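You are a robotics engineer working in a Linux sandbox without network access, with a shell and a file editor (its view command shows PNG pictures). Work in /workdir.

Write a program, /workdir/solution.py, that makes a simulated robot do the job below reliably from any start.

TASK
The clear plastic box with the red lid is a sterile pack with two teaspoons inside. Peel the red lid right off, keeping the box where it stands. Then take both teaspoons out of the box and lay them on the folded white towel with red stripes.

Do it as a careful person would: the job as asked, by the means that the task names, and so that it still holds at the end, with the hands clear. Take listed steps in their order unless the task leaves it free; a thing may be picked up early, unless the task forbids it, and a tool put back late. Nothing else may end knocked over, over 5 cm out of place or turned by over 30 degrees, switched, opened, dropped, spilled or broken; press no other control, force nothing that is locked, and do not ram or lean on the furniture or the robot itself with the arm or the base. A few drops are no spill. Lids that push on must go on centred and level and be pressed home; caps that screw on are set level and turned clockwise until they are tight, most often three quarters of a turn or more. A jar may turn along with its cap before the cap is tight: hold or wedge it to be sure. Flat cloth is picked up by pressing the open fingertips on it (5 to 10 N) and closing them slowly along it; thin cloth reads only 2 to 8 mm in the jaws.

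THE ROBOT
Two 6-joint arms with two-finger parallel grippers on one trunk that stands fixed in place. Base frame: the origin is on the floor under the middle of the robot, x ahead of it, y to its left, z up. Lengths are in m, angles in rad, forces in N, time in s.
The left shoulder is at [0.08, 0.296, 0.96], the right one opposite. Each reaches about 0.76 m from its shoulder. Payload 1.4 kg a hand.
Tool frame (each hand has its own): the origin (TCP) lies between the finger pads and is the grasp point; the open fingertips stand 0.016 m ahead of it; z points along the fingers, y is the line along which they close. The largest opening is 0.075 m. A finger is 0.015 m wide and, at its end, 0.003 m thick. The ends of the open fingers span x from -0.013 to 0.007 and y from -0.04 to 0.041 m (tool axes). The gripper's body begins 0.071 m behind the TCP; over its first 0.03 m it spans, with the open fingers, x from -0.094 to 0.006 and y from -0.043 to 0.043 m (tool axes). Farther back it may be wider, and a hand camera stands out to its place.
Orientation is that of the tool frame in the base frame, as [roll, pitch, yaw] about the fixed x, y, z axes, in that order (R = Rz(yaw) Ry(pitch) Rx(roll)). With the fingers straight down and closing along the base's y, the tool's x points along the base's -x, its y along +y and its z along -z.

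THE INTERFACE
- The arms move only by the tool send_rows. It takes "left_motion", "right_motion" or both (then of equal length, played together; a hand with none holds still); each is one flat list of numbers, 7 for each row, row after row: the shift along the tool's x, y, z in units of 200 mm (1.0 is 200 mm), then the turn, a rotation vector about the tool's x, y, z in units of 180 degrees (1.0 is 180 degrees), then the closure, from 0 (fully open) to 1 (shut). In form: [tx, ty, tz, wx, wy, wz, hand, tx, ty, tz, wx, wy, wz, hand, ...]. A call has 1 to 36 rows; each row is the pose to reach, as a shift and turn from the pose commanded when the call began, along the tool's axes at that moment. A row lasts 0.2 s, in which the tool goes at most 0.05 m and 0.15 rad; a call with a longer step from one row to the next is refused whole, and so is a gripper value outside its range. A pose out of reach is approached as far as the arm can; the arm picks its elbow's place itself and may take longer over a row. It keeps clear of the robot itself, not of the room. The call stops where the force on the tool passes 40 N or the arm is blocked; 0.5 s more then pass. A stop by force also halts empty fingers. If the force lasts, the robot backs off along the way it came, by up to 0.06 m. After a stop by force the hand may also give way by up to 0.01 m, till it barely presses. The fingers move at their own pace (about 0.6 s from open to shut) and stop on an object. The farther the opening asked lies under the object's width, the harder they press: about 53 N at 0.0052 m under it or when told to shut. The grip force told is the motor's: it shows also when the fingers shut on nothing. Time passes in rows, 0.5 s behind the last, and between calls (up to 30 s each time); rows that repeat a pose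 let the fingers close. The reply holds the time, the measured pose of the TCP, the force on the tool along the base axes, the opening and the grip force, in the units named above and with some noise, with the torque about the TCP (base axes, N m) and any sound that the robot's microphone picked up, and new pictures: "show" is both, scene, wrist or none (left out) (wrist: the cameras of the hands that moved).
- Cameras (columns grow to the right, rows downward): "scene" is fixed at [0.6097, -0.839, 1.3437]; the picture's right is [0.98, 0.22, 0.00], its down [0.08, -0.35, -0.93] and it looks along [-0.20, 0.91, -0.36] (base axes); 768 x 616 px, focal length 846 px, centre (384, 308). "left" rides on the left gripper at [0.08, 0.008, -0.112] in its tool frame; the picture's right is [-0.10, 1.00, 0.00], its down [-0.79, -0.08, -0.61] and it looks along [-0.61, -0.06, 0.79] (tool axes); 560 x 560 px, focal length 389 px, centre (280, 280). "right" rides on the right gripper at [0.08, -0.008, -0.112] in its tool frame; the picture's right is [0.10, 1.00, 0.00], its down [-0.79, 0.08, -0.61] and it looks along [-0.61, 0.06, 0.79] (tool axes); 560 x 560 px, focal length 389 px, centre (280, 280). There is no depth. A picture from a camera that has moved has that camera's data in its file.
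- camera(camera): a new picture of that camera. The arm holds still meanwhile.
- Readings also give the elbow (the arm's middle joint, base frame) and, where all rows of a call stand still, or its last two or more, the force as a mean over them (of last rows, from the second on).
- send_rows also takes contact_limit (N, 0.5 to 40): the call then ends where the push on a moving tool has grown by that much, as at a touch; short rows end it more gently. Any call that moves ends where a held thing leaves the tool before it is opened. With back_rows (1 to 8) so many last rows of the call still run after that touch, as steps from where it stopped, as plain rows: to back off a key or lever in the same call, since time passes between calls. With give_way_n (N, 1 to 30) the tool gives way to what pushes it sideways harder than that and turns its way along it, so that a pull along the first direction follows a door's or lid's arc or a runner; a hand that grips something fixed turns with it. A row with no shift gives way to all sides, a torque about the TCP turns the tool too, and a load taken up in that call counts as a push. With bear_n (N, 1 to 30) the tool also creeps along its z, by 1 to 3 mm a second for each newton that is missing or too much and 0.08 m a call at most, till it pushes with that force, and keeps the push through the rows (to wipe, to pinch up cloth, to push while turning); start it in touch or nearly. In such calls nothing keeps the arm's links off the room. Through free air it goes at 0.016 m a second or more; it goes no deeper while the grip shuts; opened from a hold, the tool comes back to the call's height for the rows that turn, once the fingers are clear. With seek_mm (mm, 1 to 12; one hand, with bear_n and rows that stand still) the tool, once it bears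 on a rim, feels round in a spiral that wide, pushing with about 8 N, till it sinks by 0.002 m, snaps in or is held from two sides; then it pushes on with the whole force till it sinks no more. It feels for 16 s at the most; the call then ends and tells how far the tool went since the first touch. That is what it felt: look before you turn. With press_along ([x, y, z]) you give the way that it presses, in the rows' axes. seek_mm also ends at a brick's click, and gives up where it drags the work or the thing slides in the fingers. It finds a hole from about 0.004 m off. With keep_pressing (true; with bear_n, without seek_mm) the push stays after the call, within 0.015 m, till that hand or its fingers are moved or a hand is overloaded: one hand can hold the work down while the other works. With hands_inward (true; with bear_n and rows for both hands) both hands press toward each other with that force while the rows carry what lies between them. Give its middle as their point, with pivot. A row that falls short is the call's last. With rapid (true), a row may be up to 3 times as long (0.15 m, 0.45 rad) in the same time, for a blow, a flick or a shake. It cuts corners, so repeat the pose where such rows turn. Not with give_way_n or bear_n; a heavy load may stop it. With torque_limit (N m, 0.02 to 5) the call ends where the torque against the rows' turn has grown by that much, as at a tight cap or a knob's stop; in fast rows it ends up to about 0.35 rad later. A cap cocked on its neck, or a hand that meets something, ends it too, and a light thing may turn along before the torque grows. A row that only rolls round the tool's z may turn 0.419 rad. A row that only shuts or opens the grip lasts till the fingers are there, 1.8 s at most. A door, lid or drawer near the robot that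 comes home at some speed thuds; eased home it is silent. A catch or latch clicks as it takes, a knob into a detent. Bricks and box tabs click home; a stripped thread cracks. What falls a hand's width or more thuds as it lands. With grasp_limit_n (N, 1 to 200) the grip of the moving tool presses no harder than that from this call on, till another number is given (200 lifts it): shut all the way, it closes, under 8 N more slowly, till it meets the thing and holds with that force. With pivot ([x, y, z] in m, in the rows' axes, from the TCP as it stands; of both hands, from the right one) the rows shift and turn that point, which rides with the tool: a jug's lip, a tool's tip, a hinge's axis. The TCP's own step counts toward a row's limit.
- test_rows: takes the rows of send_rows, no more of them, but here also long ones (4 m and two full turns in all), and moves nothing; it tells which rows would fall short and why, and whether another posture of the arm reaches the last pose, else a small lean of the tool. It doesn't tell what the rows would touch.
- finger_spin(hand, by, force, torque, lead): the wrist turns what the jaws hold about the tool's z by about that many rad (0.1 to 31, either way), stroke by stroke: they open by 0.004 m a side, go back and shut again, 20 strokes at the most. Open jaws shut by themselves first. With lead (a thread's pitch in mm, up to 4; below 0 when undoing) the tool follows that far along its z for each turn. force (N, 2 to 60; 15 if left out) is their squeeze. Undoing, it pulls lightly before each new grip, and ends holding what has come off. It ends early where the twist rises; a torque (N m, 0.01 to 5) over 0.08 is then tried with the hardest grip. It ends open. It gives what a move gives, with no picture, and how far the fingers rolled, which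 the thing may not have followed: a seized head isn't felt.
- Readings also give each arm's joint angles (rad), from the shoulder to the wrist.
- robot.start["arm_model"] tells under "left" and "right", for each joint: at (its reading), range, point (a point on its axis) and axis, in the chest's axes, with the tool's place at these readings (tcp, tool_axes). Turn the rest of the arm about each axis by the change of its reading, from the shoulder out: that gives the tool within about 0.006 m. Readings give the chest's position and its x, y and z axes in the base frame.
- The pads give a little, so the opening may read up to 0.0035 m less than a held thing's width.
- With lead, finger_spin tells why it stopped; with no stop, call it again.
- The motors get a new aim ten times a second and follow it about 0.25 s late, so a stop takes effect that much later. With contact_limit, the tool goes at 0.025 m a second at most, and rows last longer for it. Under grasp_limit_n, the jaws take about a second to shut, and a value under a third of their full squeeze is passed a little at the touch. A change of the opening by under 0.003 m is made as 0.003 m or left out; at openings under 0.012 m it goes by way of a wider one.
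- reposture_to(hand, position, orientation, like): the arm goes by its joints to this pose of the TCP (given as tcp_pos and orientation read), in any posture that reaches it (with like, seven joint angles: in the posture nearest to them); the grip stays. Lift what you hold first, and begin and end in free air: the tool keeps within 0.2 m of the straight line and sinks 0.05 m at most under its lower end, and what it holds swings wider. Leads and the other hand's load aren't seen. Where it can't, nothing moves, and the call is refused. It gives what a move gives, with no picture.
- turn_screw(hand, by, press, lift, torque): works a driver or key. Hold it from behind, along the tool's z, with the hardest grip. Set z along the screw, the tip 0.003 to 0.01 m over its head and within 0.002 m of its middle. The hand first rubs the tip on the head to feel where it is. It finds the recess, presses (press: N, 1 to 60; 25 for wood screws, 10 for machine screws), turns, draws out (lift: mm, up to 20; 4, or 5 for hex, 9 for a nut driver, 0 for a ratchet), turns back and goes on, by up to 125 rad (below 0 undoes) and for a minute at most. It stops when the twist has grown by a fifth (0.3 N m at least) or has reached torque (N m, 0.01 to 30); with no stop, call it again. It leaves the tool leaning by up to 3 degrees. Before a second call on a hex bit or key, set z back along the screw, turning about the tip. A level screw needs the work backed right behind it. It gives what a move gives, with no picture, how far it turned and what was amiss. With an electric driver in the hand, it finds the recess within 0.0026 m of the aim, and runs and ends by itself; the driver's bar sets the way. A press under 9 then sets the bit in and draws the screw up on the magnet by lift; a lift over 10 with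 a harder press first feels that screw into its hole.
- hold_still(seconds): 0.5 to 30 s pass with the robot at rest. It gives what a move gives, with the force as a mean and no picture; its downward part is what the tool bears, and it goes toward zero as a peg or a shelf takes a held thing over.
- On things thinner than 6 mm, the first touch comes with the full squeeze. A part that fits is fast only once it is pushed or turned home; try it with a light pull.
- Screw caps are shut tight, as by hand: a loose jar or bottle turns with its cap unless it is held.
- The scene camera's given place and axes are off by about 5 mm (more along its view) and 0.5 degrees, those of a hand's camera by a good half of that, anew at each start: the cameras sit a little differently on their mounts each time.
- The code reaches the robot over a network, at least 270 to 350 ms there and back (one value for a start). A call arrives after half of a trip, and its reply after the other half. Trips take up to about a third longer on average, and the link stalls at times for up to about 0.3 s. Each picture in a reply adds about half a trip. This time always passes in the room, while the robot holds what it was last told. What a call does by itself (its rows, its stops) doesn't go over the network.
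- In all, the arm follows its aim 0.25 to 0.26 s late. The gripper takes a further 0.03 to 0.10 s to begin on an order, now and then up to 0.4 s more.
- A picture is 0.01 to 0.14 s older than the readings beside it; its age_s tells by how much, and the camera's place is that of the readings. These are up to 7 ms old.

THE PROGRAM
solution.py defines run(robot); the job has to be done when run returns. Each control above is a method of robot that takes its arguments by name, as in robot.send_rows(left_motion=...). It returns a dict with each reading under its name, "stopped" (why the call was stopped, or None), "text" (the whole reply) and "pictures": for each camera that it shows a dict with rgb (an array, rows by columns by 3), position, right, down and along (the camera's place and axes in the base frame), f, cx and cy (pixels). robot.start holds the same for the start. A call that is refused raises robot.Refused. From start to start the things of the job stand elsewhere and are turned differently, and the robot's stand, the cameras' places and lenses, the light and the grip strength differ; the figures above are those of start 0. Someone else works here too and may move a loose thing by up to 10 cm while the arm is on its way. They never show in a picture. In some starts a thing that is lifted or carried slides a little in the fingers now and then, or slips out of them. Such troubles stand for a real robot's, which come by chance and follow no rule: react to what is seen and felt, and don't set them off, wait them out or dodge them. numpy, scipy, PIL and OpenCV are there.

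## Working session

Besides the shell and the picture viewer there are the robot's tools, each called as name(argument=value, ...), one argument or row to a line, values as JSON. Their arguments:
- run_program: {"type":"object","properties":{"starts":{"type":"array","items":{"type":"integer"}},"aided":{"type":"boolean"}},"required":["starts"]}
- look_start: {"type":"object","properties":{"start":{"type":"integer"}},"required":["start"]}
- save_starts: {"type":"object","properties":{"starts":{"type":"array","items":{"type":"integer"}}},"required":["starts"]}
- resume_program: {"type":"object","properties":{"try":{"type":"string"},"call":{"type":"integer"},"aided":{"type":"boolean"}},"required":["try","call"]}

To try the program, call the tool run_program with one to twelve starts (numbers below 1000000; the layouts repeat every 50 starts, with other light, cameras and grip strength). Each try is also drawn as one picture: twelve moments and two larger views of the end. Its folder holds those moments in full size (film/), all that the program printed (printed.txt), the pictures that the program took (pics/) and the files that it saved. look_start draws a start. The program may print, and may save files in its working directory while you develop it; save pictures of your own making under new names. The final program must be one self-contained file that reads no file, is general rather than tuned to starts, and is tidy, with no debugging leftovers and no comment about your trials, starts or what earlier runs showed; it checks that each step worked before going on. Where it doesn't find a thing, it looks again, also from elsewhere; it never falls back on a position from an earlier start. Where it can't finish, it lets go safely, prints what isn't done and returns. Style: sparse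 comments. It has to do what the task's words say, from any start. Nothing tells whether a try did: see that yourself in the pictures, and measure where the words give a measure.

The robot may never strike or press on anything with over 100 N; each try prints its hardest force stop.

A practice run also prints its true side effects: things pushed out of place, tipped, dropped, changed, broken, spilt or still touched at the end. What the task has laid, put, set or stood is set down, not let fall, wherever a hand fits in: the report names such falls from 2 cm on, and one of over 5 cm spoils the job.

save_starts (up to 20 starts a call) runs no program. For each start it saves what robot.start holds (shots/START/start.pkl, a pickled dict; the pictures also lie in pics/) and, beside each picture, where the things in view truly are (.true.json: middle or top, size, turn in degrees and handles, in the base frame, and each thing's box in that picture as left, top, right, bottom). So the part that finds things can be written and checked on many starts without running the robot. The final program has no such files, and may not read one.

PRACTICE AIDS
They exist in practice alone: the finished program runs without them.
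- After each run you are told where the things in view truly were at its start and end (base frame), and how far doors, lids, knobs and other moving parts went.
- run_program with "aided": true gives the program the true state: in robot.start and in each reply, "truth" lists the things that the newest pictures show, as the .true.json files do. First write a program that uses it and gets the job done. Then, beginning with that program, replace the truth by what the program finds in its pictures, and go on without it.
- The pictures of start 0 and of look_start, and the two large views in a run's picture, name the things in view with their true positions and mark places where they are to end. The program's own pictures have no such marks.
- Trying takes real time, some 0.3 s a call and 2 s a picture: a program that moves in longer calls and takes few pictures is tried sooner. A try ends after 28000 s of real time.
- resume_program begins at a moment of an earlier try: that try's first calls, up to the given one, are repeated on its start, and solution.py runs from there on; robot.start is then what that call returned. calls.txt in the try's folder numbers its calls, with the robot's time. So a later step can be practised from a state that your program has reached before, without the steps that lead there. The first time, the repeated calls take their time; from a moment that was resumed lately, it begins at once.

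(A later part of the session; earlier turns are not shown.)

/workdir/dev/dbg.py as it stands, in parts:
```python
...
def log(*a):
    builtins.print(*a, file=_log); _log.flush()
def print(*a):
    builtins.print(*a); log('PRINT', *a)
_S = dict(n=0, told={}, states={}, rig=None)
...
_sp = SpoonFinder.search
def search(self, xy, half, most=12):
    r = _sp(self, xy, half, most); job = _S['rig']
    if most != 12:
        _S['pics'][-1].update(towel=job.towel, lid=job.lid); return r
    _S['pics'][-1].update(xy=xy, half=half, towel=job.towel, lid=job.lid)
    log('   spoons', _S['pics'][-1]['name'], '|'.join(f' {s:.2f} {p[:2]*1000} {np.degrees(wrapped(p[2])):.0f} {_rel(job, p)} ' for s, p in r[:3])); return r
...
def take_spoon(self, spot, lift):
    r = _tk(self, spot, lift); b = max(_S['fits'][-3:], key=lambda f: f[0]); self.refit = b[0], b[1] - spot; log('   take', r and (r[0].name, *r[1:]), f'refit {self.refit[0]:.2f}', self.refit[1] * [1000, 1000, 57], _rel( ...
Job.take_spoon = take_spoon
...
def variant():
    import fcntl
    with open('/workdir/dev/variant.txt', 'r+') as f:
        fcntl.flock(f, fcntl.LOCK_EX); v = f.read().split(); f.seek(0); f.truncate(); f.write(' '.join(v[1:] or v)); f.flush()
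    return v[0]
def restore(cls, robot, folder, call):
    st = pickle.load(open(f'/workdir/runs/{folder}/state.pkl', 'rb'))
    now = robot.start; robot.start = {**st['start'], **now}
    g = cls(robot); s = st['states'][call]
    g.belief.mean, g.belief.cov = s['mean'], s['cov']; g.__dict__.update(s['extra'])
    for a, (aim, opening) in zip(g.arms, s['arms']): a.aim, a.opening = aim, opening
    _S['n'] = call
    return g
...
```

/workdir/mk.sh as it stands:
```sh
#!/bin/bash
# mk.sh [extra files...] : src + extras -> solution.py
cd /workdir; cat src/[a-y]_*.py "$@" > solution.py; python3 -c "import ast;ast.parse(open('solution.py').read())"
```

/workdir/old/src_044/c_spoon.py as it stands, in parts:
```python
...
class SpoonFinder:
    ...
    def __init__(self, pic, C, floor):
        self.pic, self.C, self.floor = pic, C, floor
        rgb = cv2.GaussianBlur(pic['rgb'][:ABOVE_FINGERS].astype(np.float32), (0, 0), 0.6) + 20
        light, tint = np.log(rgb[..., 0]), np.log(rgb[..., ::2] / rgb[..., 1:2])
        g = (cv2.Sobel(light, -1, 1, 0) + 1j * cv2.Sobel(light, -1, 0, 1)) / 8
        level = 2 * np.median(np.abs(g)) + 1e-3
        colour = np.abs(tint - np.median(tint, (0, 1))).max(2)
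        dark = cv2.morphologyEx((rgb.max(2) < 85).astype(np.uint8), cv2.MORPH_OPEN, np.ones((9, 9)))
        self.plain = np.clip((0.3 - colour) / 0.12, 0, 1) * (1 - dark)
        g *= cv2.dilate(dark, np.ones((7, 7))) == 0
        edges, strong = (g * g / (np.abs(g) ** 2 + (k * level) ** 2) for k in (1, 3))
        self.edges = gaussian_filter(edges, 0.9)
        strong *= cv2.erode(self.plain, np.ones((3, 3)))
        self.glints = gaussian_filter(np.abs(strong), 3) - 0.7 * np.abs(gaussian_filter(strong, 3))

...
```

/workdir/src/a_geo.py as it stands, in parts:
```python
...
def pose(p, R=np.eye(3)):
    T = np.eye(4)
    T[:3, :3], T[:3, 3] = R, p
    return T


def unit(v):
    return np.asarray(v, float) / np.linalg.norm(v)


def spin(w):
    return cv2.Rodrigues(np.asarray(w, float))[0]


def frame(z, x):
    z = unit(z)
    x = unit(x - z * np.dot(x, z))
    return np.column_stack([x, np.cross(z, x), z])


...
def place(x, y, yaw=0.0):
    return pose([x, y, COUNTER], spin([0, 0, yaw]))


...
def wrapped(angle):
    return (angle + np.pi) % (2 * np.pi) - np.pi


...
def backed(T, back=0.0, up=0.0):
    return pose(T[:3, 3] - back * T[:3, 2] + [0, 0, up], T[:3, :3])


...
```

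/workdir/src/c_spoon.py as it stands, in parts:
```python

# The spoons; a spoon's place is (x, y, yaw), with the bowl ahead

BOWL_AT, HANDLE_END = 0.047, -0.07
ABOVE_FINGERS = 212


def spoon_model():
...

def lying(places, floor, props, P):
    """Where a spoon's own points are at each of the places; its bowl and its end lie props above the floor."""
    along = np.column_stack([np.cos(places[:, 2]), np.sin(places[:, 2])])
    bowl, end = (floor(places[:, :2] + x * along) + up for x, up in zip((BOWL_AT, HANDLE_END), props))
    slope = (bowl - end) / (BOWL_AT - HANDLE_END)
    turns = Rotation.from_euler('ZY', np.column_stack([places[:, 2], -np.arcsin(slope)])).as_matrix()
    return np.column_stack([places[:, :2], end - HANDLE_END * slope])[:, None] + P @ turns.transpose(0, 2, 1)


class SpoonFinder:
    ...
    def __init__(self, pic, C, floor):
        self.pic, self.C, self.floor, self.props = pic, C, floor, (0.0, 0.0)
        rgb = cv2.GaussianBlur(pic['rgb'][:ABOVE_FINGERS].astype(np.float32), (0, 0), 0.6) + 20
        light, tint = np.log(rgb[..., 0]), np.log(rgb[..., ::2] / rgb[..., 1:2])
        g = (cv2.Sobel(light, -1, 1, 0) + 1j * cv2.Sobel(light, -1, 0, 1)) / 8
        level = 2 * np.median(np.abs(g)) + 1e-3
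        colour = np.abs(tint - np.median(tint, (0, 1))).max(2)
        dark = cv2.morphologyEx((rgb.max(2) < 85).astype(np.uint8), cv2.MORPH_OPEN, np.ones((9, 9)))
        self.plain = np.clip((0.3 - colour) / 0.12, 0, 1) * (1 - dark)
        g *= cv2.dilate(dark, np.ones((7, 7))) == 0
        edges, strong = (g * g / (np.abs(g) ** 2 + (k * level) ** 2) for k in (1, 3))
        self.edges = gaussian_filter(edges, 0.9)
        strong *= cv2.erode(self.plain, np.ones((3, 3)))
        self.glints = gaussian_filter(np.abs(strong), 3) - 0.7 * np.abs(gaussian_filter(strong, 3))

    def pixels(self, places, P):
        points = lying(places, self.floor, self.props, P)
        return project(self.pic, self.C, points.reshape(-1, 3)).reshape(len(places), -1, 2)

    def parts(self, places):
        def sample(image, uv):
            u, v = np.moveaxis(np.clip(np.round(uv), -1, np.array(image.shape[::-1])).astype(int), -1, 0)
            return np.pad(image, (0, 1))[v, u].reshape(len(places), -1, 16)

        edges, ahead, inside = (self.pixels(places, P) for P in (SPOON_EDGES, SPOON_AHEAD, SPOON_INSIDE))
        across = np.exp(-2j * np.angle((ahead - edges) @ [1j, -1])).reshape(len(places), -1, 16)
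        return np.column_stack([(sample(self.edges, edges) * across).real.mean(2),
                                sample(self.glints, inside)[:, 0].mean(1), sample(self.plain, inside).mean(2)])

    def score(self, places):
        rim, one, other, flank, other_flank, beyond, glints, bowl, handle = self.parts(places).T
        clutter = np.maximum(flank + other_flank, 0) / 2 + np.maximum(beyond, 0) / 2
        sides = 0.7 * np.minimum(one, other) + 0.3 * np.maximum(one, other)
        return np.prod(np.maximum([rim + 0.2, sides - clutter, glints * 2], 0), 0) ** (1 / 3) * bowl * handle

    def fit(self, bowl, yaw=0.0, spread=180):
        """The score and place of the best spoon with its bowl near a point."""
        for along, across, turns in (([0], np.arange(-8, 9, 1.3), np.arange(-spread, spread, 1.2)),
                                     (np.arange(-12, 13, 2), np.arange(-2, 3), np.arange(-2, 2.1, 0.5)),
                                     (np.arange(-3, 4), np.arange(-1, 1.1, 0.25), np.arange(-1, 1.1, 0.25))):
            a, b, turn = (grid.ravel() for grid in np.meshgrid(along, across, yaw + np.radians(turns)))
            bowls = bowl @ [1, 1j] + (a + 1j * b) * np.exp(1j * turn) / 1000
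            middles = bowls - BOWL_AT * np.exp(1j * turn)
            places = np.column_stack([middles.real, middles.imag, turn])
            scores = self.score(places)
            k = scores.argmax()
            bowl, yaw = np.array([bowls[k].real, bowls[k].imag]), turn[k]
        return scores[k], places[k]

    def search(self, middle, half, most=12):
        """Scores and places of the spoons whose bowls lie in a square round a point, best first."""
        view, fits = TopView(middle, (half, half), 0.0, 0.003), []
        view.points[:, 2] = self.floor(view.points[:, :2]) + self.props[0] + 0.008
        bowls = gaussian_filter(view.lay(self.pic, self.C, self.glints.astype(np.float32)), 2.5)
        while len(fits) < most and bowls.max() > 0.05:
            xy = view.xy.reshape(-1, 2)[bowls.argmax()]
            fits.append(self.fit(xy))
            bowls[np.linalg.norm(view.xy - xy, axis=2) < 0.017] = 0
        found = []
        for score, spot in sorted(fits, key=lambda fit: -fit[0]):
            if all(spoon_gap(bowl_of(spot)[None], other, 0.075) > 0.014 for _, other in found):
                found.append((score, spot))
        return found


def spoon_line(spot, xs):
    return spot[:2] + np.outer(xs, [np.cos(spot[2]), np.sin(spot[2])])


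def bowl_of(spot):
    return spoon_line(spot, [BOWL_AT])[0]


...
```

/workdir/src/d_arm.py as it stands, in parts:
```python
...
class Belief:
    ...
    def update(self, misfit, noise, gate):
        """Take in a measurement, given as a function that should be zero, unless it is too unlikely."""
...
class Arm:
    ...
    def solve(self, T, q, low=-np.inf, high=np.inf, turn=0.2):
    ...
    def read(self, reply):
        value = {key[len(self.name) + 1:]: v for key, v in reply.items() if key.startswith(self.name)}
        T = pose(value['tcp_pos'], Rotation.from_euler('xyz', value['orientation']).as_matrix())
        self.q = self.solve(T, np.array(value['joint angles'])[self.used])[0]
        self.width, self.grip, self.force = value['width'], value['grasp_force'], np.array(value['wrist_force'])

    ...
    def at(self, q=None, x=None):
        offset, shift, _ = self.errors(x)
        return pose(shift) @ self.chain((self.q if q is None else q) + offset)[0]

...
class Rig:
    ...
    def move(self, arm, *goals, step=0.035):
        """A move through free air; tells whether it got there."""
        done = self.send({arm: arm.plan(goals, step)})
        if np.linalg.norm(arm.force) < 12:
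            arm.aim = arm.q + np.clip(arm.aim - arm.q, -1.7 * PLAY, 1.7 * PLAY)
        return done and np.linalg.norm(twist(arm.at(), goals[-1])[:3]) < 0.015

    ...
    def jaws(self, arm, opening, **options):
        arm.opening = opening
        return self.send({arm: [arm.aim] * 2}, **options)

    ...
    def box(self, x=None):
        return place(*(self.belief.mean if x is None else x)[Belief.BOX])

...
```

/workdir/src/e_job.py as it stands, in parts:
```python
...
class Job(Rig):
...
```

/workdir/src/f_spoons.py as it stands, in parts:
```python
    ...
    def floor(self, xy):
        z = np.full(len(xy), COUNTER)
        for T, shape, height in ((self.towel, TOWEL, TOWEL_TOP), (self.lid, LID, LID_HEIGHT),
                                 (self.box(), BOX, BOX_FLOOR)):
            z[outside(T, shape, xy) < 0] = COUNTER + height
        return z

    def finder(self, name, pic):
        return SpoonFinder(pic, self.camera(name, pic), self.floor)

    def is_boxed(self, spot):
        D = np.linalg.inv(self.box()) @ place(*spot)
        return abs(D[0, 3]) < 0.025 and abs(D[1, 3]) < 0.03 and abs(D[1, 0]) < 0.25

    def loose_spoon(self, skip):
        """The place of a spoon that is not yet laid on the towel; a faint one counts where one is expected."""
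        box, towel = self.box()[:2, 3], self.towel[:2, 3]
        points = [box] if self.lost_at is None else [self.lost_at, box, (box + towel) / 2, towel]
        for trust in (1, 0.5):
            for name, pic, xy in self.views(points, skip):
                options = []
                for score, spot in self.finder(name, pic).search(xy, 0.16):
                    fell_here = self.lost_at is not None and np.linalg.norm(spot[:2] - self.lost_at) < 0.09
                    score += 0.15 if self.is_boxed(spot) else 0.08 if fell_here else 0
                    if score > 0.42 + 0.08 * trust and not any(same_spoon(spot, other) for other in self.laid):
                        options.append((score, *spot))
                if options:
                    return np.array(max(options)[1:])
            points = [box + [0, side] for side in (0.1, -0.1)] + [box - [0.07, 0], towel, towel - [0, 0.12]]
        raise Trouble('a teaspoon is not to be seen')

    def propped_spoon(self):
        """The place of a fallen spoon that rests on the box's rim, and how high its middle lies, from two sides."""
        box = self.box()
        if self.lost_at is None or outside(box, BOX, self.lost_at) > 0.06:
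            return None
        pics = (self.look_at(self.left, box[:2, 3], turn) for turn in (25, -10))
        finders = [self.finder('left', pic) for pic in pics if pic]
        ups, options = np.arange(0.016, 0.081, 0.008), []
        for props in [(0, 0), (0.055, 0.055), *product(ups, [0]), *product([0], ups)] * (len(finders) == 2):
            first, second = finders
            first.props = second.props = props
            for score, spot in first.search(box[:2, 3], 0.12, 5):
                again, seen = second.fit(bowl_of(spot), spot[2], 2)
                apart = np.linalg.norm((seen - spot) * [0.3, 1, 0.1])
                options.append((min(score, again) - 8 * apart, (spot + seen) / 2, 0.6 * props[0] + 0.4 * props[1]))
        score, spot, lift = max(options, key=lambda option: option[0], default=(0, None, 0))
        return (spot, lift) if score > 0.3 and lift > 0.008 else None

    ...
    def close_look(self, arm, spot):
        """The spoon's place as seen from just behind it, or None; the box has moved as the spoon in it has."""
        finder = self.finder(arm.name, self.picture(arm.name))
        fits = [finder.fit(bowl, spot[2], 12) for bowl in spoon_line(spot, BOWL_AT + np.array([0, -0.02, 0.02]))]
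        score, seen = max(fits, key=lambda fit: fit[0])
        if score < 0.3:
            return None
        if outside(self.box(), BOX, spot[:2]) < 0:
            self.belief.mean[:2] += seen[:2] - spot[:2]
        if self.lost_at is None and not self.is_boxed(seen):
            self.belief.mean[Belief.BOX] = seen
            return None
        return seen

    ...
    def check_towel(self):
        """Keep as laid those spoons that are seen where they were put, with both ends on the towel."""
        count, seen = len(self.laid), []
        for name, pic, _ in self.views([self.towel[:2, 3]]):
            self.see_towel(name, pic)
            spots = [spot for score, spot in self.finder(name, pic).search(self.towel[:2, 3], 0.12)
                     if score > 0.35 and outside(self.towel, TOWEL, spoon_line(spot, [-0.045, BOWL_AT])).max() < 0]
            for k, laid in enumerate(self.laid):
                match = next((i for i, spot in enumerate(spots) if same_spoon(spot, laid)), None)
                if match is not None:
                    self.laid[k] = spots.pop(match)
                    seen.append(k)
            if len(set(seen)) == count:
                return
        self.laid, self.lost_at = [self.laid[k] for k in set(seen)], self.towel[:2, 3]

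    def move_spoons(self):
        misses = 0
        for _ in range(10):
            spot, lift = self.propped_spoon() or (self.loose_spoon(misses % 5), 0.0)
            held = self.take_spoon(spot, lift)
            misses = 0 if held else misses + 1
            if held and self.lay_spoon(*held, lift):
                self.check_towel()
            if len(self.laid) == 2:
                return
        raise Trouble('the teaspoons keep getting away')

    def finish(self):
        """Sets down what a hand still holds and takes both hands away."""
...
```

View /tmp/m.png

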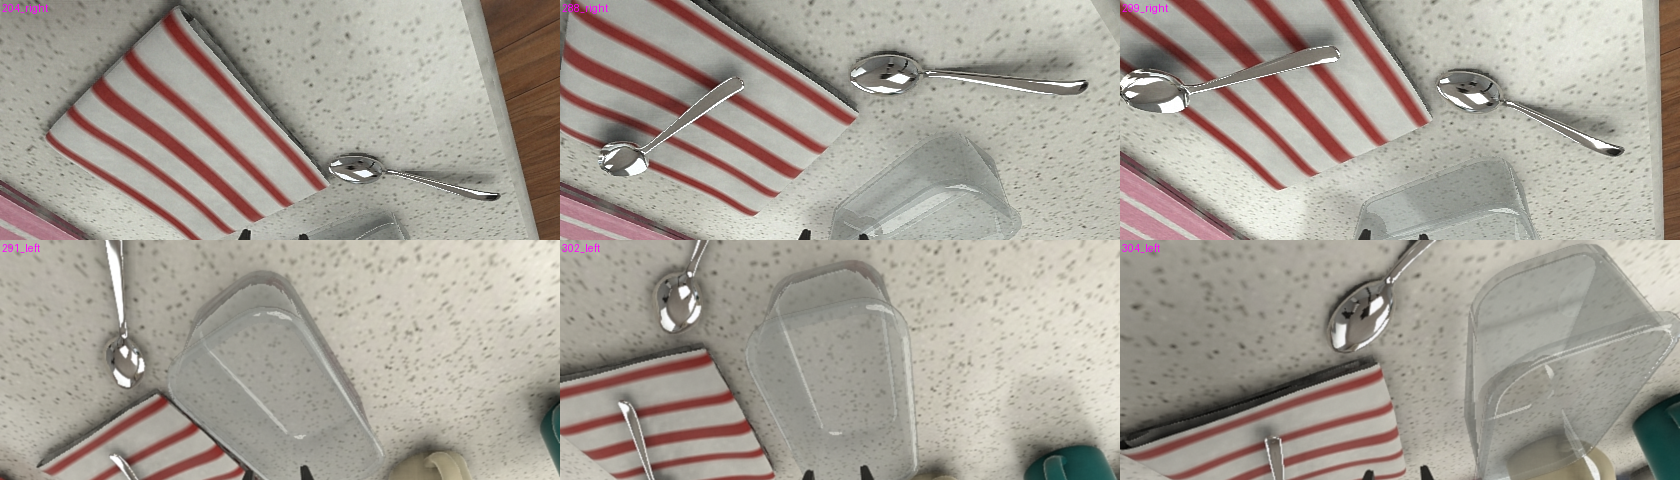

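```bash
cd /workdir && cat > dev/u1.py <<'E'
import sys, json, pickle, numpy as np
from PIL import Image
sys.path.insert(0,'/workdir')
src=''.join(open(f'/workdir/src/{n}').read() for n in ('a_geo.py','b_vis.py','c_spoon.py','d_arm.py','e_job.py','f_spoons.py'))
exec(src)
np.set_printoptions(precision=1,suppress=True)
st=pickle.load(open('/workdir/runs/070_start41/state.pkl','rb'))
class R: start=st['start']
job=Job(R); s=st['states'][max(st['states'])]
job.belief.mean,job.belief.cov=s['mean'],s['cov']; job.__dict__.update(s['extra'])
job.belief.mean[:3]=[0.51,0.077,0]
job.towel=place(0.547,-0.092,0)
def load(f):
    p=json.load(open(f'/workdir/runs/069_start41/pics/{f}.json')); p['rgb']=np.array(Image.open(f'/workdir/runs/069_start41/pics/{f}.png').convert('RGB'))
    name=f.split('_')[1]; arm=job.left if name=='left' else job.right
    T=pose(p['position'],frame(p['along'],p['right']))@np.linalg.inv(arm.mount)
    arm.q,e=arm.solve(T,arm.home); arm.q,e=arm.solve(T,arm.q)
    return name,p
if __name__=='__main__':
  base=(SPOON_EDGES,SPOON_AHEAD,SPOON_INSIDE)
  for f in ['204_right','288_right','294_right','299_right','291_left','284_left','196_right','194_right']:
    name,p=load(f); out=[]
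    for a,b in (None,None),(0.016,0.144),(0.015,0.12),(0.017,0.17):
        SPOON_EDGES,SPOON_AHEAD,SPOON_INSIDE=base if a is None else [np.column_stack([P[:,0],P[:,1],a-b*P[:,0]-P[:,2]]) for P in base]
        r=job.finder(name,p).search(np.array([0.47,-0.03]),0.16)
        print(f,a,b,'|'.join(f' {s:.2f} {q[:2]*1000} {np.degrees(wrapped(q[2])):.0f} ' for s,q in r[:3]))
E
python3 dev/u1.py
```

```text
204_right None None  0.47 [400.9  25.3] -49 | 0.35 [456.1 -95. ] 94 | 0.30 [398.3   9.1] -15 
204_right 0.016 0.144  0.58 [403.7  27.7] -41 | 0.30 [ 456.7 -108.1] 90 | 0.25 [429.  -24.7] 129 
204_right 0.015 0.12  0.57 [404.7  28. ] -43 | 0.29 [457.6 -91. ] 89 
204_right 0.017 0.17  0.58 [403.8  26.2] -40 | 0.29 [ 456.  -108.1] 89 | 0.25 [427.9 -25.4] 128 
288_right None None  0.57 [ 556.4 -108. ] -18 | 0.46 [399.2  25.8] -53 
288_right 0.016 0.144  0.57 [406.  21.] -48 | 0.44 [ 560.6 -108.8] -12 
288_right 0.015 0.12  0.58 [405.6  21.8] -50 | 0.44 [ 561.2 -108.3] -13 
288_right 0.017 0.17  0.58 [404.9  20.2] -47 | 0.42 [ 561.5 -109.4] -11 
294_right None None  0.55 [ 556.8 -108.8] -18 | 0.41 [403.5  21.2] -52 | 0.20 [428.5  76.7] -108 
294_right 0.016 0.144  0.53 [406.2  20.1] -48 | 0.40 [ 559.8 -106.8] -11 
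294_right 0.015 0.12  0.53 [406.6  21.3] -50 | 0.40 [ 561.5 -108.9] -12 
294_right 0.017 0.17  0.53 [405.9  19.8] -47 | 0.40 [ 560.7 -107.5] -10 | 0.28 [584.8 -85.9] -68 
299_right None None  0.48 [ 556.4 -108. ] -18 | 0.46 [399.2  14.8] -44 | 0.39 [388.8  41.3] 124 
299_right 0.016 0.144  0.57 [404.6  22.3] -48 | 0.34 [390.8  40.6] 115 | 0.26 [ 560.5 -103.7] -16 
299_right 0.015 0.12  0.57 [405.9  22.2] -49 | 0.36 [390.1  48.1] 114 | 0.26 [576.1 -67.1] -88 
299_right 0.017 0.17  0.56 [404.8  21.6] -47 | 0.36 [388.5  48.2] 112 | 0.26 [ 559.7 -103.7] -15 
291_left None None  0.61 [480.7  -0.9] 176 | 0.31 [451.3 -74. ] 96 | 0.24 [462.9 -61.1] 92 
291_left 0.016 0.144  0.42 [472.4  -1.5] -174 | 0.40 [419.4   9.1] -49 | 0.26 [459.7 -55.6] -86 
291_left 0.015 0.12  0.43 [473.6  -2.9] -175 | 0.40 [420.    7.5] -49 | 0.25 [459.6 -55.7] -86 
291_left 0.017 0.17  0.41 [419.4   9.2] -49 | 0.36 [465.3  -5.3] -166 | 0.25 [447.2   5.6] 179 
284_left None None  0.49 [480.9  -1.8] 179 | 0.32 [417.5   7.5] -54 
284_left 0.016 0.144  0.53 [409.6  20. ] -49 | 0.24 [409.8  32.2] -39 | 0.22 [460.3 -23. ] -92 
284_left 0.015 0.12  0.52 [410.3  19.1] -47 | 0.24 [461.8 -28. ] -91 
284_left 0.017 0.17  0.54 [409.1  20.9] -49 | 0.33 [439.1  47.1] -82 | 0.24 [461.3 -17. ] -92 
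196_right None None  0.40 [508.   71.6] 0 | 0.35 [461.2 -62.4] -38 | 0.30 [447.6 -99. ] -80 
196_right 0.016 0.144  0.38 [520.2  74.9] 2 | 0.37 [ 454.5 -114.9] -73 | 0.35 [466.4 -64.3] -35 
196_right 0.015 0.12  0.38 [522.1  75. ] 2 | 0.36 [ 455.4 -112.8] -75 | 0.34 [464.8 -63.4] -35 
196_right 0.017 0.17  0.35 [ 453.4 -114. ] -72 | 0.35 [466.1 -64.7] -35 | 0.33 [489.1  71.1] 2 
194_right None None  0.56 [463.  -63.6] -35 | 0.34 [455.4 -81.5] 95 
194_right 0.016 0.144  0.42 [463.6 -60. ] -31 | 0.31 [482.4 -66.1] 136 | 0.30 [457.2 -96.9] -84 
194_right 0.015 0.12  0.42 [463.5 -58.6] -31 | 0.28 [458.1 -79.7] -86 | 0.24 [445.8 -65.2] -39 
194_right 0.017 0.17  0.41 [463.2 -60.4] -30 | 0.31 [456.8 -96.9] -84 | 0.25 [446.  -66.6] -37 
```

```bash
cd /workdir && python3 - <<'E'
import re
def sub(path, pairs):
    s=open(path).read()
    for a,b in pairs:
        assert s.count(a)==1,(path,a,s.count(a))
        s=s.replace(a,b)
    open(path,'w').write(s)
sub('src/c_spoon.py',[
("""# The spoons; a spoon's place is (x, y, yaw), with the bowl ahead

BOWL_AT, HANDLE_END = 0.047, -0.07
""","""# The spoons; a spoon's place is (x, y, yaw), with the bowl ahead
# Its lie tells whether it is upturned, and how high its bowl and its end are propped

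BOWL_AT, HANDLE_END = 0.047, -0.07
FACE_UP, FACE_DOWN = (False, 0.0, 0.0), (True, 0.0, 0.0)
"""),
('''def lying(places, floor, props, P):
    """Where a spoon's own points are at each of the places; its bowl and its end lie props above the floor."""
''','''def lying(places, floor, lie, P):
    """Where a spoon's own points are at each of the places; upturned, it rests on its neck and its bowl's tip."""
    upturned, *props = lie
    if upturned:
        P = np.column_stack([P[:, :2], 0.016 - 0.144 * P[:, 0] - P[:, 2]])
'''),
("self.pic, self.C, self.floor, self.props = pic, C, floor, (0.0, 0.0)","self.pic, self.C, self.floor = pic, C, floor"),
("""    def pixels(self, places, P):
        points = lying(places, self.floor, self.props, P)""","""    def pixels(self, lie, places, P):
        points = lying(places, self.floor, lie, P)"""),
("def parts(self, places):","def parts(self, lie, places):"),
("(self.pixels(places, P) for P","(self.pixels(lie, places, P) for P"),
("def score(self, places):","def score(self, lie, places):"),
("self.parts(places).T","self.parts(lie, places).T"),
("def fit(self, bowl, yaw=0.0, spread=180):","def fit(self, lie, bowl, yaw=0.0, spread=180):"),
("scores = self.score(places)","scores = self.score(lie, places)"),
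("def search(self, middle, half, most=12):","def search(self, lies, middle, half, most=12):"),
("+ self.props[0] + 0.008","+ lies[0][1] + 0.008"),
("fits.append(self.fit(xy))","fits.append(max((self.fit(lie, xy) for lie in lies), key=lambda fit: fit[0]))"),
])
sub('src/f_spoons.py',[
("""    def is_boxed(self, spot):""","""    def lies(self):
        \"\"\"Only a spoon that has fallen can be upturned.\"\"\"
        return [FACE_UP] if self.lost_at is None else [FACE_UP, FACE_DOWN]

    def is_boxed(self, spot):"""),
(".search(xy, 0.16)",".search(self.lies(), xy, 0.16)"),
("""        for props in [(0, 0), (0.055, 0.055), *product(ups, [0]), *product([0], ups)] * (len(finders) == 2):
            first, second = finders
            first.props = second.props = props
            for score, spot in first.search(box[:2, 3], 0.12, 5):
                again, seen = second.fit(bowl_of(spot), spot[2], 2)
                apart = np.linalg.norm((seen - spot) * [0.3, 1, 0.1])
                options.append((min(score, again) - 8 * apart, (spot + seen) / 2, 0.6 * props[0] + 0.4 * props[1]))
""","""        propped = [(False, 0.055, 0.055), *product([False], ups, [0]), *product([False], [0], ups)]
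        for lie in (self.lies() + propped) * (len(finders) == 2):
            for score, spot in finders[0].search([lie], box[:2, 3], 0.12, 5):
                again, seen = finders[1].fit(lie, bowl_of(spot), spot[2], 2)
                apart = np.linalg.norm((seen - spot) * [0.3, 1, 0.1])
                options.append((min(score, again) - 8 * apart, (spot + seen) / 2, 0.6 * lie[1] + 0.4 * lie[2]))
"""),
('''        """The spoon's place as seen from just behind it, or None; the box has moved as the spoon in it has."""''',
 '''        """Where to grip the spoon as seen from just behind it, or None; the box has moved as the spoon in it has."""'''),
("""        fits = [finder.fit(bowl, spot[2], 12) for bowl in spoon_line(spot, BOWL_AT + np.array([0, -0.02, 0.02]))]
        score, seen = max(fits, key=lambda fit: fit[0])
""","""        bowls = spoon_line(spot, BOWL_AT + np.array([0, -0.02, 0.02]))
        fits = [(*finder.fit(lie, bowl, spot[2], 12), lie) for lie, bowl in product(self.lies(), bowls)]
        score, seen, lie = max(fits, key=lambda fit: fit[0])
"""),
("""            return None
        return seen
""","""            return None
        if lie == FACE_DOWN:  # its handle clears the floor only behind the middle
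            seen[:2] = spoon_line(seen, [-0.012])[0]
        return seen
"""),
("""self.finder(name, pic).search(self.towel[:2, 3], 0.12)""","""self.finder(name, pic).search(self.lies(), self.towel[:2, 3], 0.12)"""),
("""        for _ in range(10):
            spot, lift = self.propped_spoon() or (self.loose_spoon(misses % 5), 0.0)
""","""        for _ in range(16):
            propped = None if misses % 2 else self.propped_spoon()
            spot, lift = propped or (self.loose_spoon(misses % 5), 0.0)
"""),
])
sub('dev/dbg.py',[
("""def search(self, xy, half, most=12):
    r = _sp(self, xy, half, most)""","""def search(self, lies, xy, half, most=12):
    r = _sp(self, lies, xy, half, most)"""),
("b = max(_S['fits'][-3:], key","b = max(_S['fits'][-3 * len(self.lies()):], key"),
])
E
cat dev/sab2.py; cat dev/r4.py
```

```text
# staged fall of a spoon over the box: which:dx:dy:dyaw:dz
_V = variant(); log('VARIANT', _V)
_count = []
_carry0 = Job.carry_spoon
def carry_spoon(self, arm, *goals, step):
    r = _carry0(self, arm, *goals, step=step)
    if step == 0.01:
        _count.append(1); which, dx, dy, dyaw, dz = map(float, _V.split(':'))
        if len(_count) == which and r:
            T = arm.at(); self.move(arm, pose(T[:3, 3] + np.array([dx, dy, dz]) / 1000, spin([0, 0, np.radians(dyaw)]) @ T[:3, :3]), step=0.005)
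            self.jaws(arm, 0.015); self.jaws(arm, 0.0); self.lost_at = arm.at()[:2, 3]
            return False
    return r
Job.carry_spoon = carry_spoon
exec(open('/workdir/dev/ld.py').read())
np.set_printoptions(precision=0)
for r in sorted(glob.glob(f'runs/{sys.argv[1]}_start*')):
    if r.endswith('038_start72'): continue
    st=pickle.load(open(r+'/state.pkl','rb')); job=Job(Fake(st['start'])); out=[]
    for p in st['pics']:
        t=[t for t in p['truth'] or [] if t['name']=='folded tea towel']
        if not t or p['name']=='scene' or p['why'] not in ('lay_spoon','look_at','look_from'): continue
        sc,T=spot_towel(p['pic'],p['C'])
        if sc<0.3: continue
        b=np.radians(job.left.bearing(T[:2,3])); d=(T[:2,3]-t[0]['centre'][:2])*1000
        d=np.array([d@[np.cos(b),np.sin(b)], d@[-np.sin(b),np.cos(b)]])
        out.append(f"{p['name'][0]}{'*' if p['why']=='lay_spoon' else ''}{sc*100:.0f}:{d[0]:.0f},{d[1]:.0f}")
    print(r[5:],' '.join(out))
```

```bash
cd /workdir && cat > dev/t_down.py <<'E'


def _run(robot):
    st = pickle.load(open('/workdir/runs/070_start41/state.pkl', 'rb'))
    job = restore(Job, robot, '070_start41', max(st['states']))
    job.belief.mean[:3] = [0.51, 0.077, 0]
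    job.laid, job.lid = [], place(0.492, -0.278, -0.5)
    for a in job.arms: a.aim = a.q
    job.left.opening = 0.0
    job.lost_at = job.left.at()[:2, 3]
    log('lost', job.lost_at * 1000)
    try:
        job.move_spoons()
    except Trouble as t:
        print('Trouble', t)
    job.finish()
E
./mk.sh dev/dbg.py dev/t_down.py
```

```text
(no output)
```

resume_program(
  try="069_start41",
  call=180,
  aided=true,
)

```text
start 41: the program ran to its end; ended at 570 s after 93 calls; force stops 0; side effects: none; picture: runs/071_start41/film.png
truly, at the start (base frame, m): food box middle [0.5, 0.08, 0.93], turned 0.0 degrees; teaspoon middle [0.5, 0.092, 0.912], turned 1.0 degrees; folded tea towel middle [0.543, -0.088, 0.908], turned -180.0 degrees; teaspoon middle [0.5, 0.068, 0.911], turned 1.0 degrees; cutlery drawer middle [0.573, 0.356, 0.726], slid to 0.0 (shut 0.0, open 0.42); lid middle [0.5, 0.08, 0.959], turned 0.0 degrees; mug middle [0.67, 0.265, 0.947], turned -150.0 degrees; side plate middle [0.72, 0.435, 0.91], turned -90.0 degrees; crockery cupboard door middle [0.377, -0.232, 0.475], turned to 0.0 degrees (shut 0.0, open 100.0)
truly, at the end (base frame, m): food box middle [0.51, 0.077, 0.93], turned 1.0 degrees; teaspoon middle [0.544, -0.117, 0.925], turned -40.0 degrees; folded tea towel middle [0.547, -0.094, 0.908], turned 180.0 degrees; teaspoon middle [0.53, -0.043, 0.924], turned -5.0 degrees; lid middle [0.492, -0.276, 0.918], turned -20.0 degrees; mug middle [0.67, 0.265, 0.947], turned -150.0 degrees; cutlery drawer middle [0.573, 0.356, 0.726], slid to 0.0 (shut 0.0, open 0.42); side plate middle [0.72, 0.435, 0.91], turned -90.0 degrees; tumbler middle [0.7, 0.595, 0.946], turned -90.0 degrees
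truly, parts that move: cutlery drawer slides from 0 (shut) to 420 (open) mm: 0 at the start, 0 to 0 on the way, 0 at the end; crockery cupboard door turns from 0 (shut) to 100 (open) degrees: 0 at the start, 0 to 0 on the way, 0 at the end; kettle switch turns from 0 (shut) to 14 (open) degrees: 0 at the start, 0 to 0 on the way, 0 at the end
```

```bash
cd /workdir && grep -v "^#\|^ *T:" runs/071_start41/log.txt | cut -c1-170
```

```text
lost [489.3 -12.3]
   step propped_spoon None
   spoons right  0.57 [405.6  23.6] -42 d=-2,-3,1 | 0.49 [512.7   1.1] 9 d=10,-6,15 | 0.32 [391.6  36.7] 121 F 
   take ('left', 0, 54) refit 0.68 [-13.9  11.6  -1.2] d=-21,-1,-1
   see_towel left True 0.52 [530. -78.] 2
   step lay_spoon True
   see_towel right True 0.65 [530. -88.] 2
   spoons right  0.53 [ 536.8 -110.4] -37 d=-3,-1,2 | 0.50 [510.4   0.8] 12 d=8,-6,18 | 0.37 [495.5  -4.9] 161 F 
   step propped_spoon None
   spoons right  0.51 [498.9   6.7] 5 d=-4,-2,11 | 0.50 [ 540.1 -113.3] -37 d=1,-1,2 | 0.45 [495.6  -1.5] -5 d=-6,-10,1 
   take None refit 0.53 [-0.2 -1.1 -5.5] d=-5,-4,7
   spoons right  0.58 [504.9   5.5] 5 d=1,-3,13 | 0.52 [491.1  -2.3] -4 d=-11,-13,4 | 0.35 [ 526.2 -101.9] -50 d=-23,0,-10 
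   take ('left', 0, 54) refit 0.56 [-19.3   3.5  -8.9] d=-18,3,-8
   see_towel left True 0.49 [536. -80.] 1
   step lay_spoon True
   see_towel right True 0.61 [536. -96.] 1
   spoons right  0.53 [ 539.8 -115.4] -37 d=-4,-1,3 | 0.39 [573.8 -40.4] 4 d=5,6,3 
   see_towel right True 0.61 [538. -96.] 1
   spoons right  0.55 [ 540.4 -116.8] -37 d=-3,-2,3 | 0.42 [576.5 -38.5] 6 d=8,7,5 | 0.39 [ 531.5 -111.1] -54 d=-13,-4,-14 
   see_towel left True 0.60 [536. -82.] 1
   spoons left  0.65 [ 543.3 -117.9] -40 d=0,-1,0 | 0.46 [607.3 -52.2] -3 F 
   see_towel right True 0.62 [534. -92.] 2
   spoons right  0.57 [ 539.7 -115.1] -39 d=-4,-1,1 | 0.40 [567.  -43.8] 2 d=-2,2,1 | 0.29 [ 544.3 -127.6] -54 d=7,-8,-14 
   see_towel left True 0.55 [536. -86.] 1
   spoons left  0.61 [ 546.7 -118. ] -38 d=3,1,2 | 0.53 [574.3 -46.6] -2 d=5,-1,-3 
   step propped_spoon None
   spoons right  0.52 [ 540.  -115.5] -36 d=-4,-1,4 | 0.34 [539.7 -50.1] -2 d=-29,-4,-3 | 0.30 [571.8 -41.9] 3 d=3,4,2 
   spoons left  0.29 [586.5 111.3] 4 F | 0.27 [615.3 122.3] 40 F | 0.26 [699.4 243. ] -170 F 
   spoons right  0.51 [558.  -44.8] 4 d=-11,1,3 | 0.48 [ 542.9 -117.3] -37 d=-1,-1,3 | 0.46 [598.3 -36.8] 10 d=29,9,9 
      camera crept 2.3
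   take ('right', 0, 54) refit 0.45 [29.   0.1 -2.2] d=16,1,-0
   see_towel right True 0.42 [534. -84.] 2
   step lay_spoon True
   see_towel right True 0.61 [536. -96.] 1
   spoons right  0.51 [ 541.4 -116.8] -39 d=-2,-2,1 | 0.45 [526.7 -45.1] -6 d=-3,-2,-1 
END [-22. -59. -14.] z0.925 [  8. -31. -26.] z0.924
```

View /workdir/runs/071_start41/film.png

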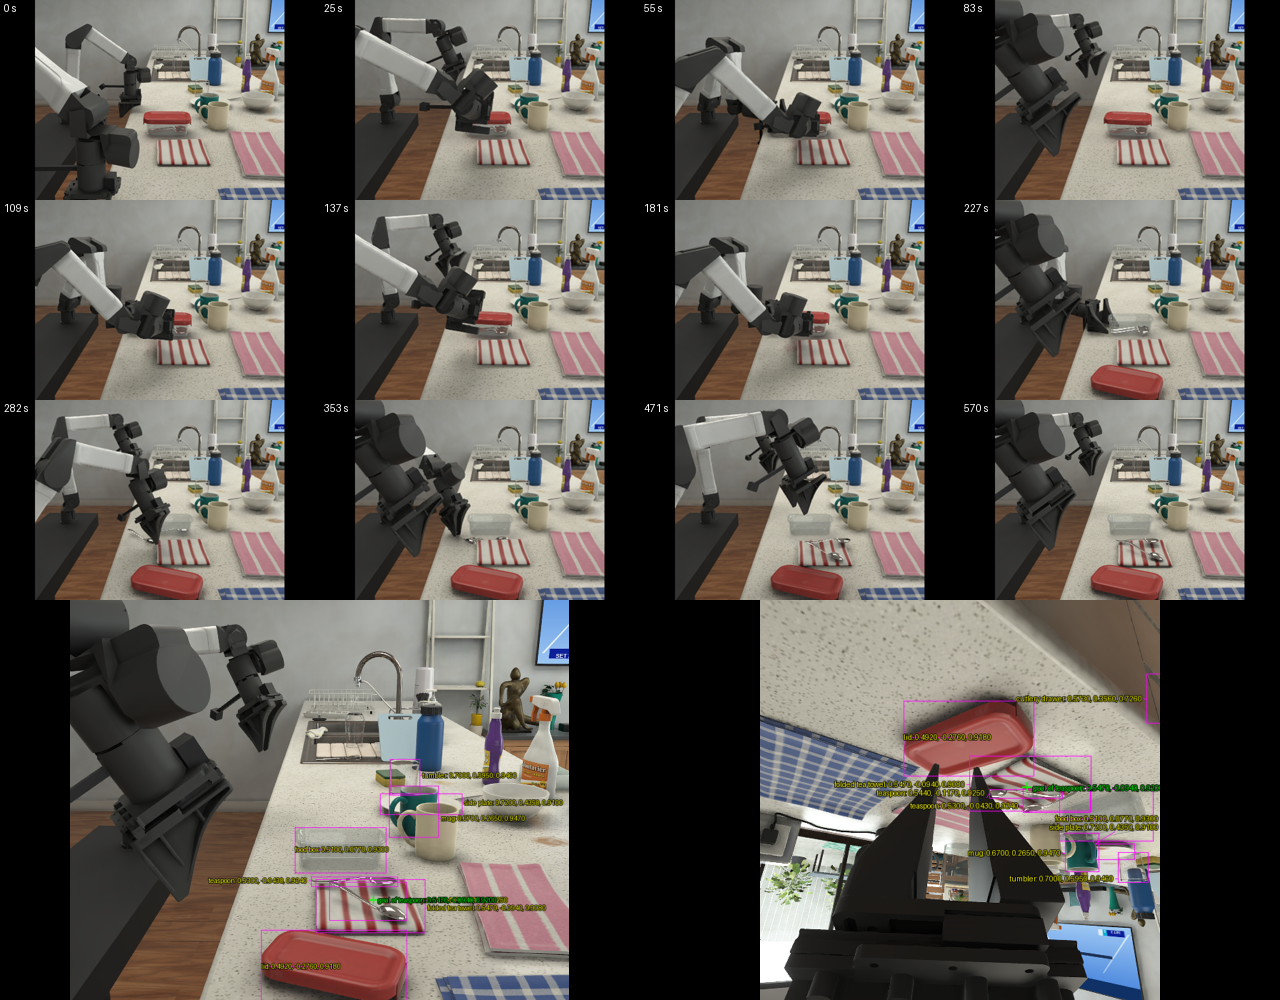

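```bash
cd /workdir && cat > dev/sab3.py <<'E'


# staged fall of a spoon: which:dx:dy:dyaw:dz:roll
_V = variant(); log('VARIANT', _V)
_count = []
_carry0 = Job.carry_spoon
def carry_spoon(self, arm, *goals, step):
    r = _carry0(self, arm, *goals, step=step)
    if step == 0.01:
        _count.append(1); which, dx, dy, dyaw, dz, roll = map(float, _V.split(':'))
        if len(_count) == which and r:
            T = arm.at(); p = T[:3, 3] + np.array([dx, dy, 0]) / 1000; R = spin([0, 0, np.radians(dyaw)]) @ T[:3, :3]
            self.move(arm, pose(p + [0, 0, 0.02], R), step=0.015)
            for k in (1, 0.9, 0.8, 0.6, 0):
                goals = [pose(p + [0, 0, 0.02 * (1 - f) + f * dz / 1000], spin(unit(R[:, 2] * [1, 1, 0]) * np.radians(roll * k * f)) @ R) for f in (0.5, 1)]
                try:
                    self.move(arm, *goals, step=0.01); log('STAGED', k); break
                except Trouble: pass
            self.jaws(arm, 0.03); self.lost_at = arm.at()[:2, 3]
            self.move(arm, backed(arm.at(), 0.05, 0.02), step=0.015); self.move(arm, pose(p + [0, 0, 0.04], R))
            return False
    return r
Job.carry_spoon = carry_spoon
E
echo "1:-20:-110:0:0:110 1:-20:-110:0:0:-110 2:-30:-90:-20:0:110 1:0:-150:0:0:-110 1:-20:-90:10:-20:0 2:-20:-100:-20:-20:0 1:0:-130:-30:0:100 1:0:0:0:10:-100" > dev/variant.txt; ./mk.sh dev/dbg.py dev/sab3.py
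```

```text
(no output)
```

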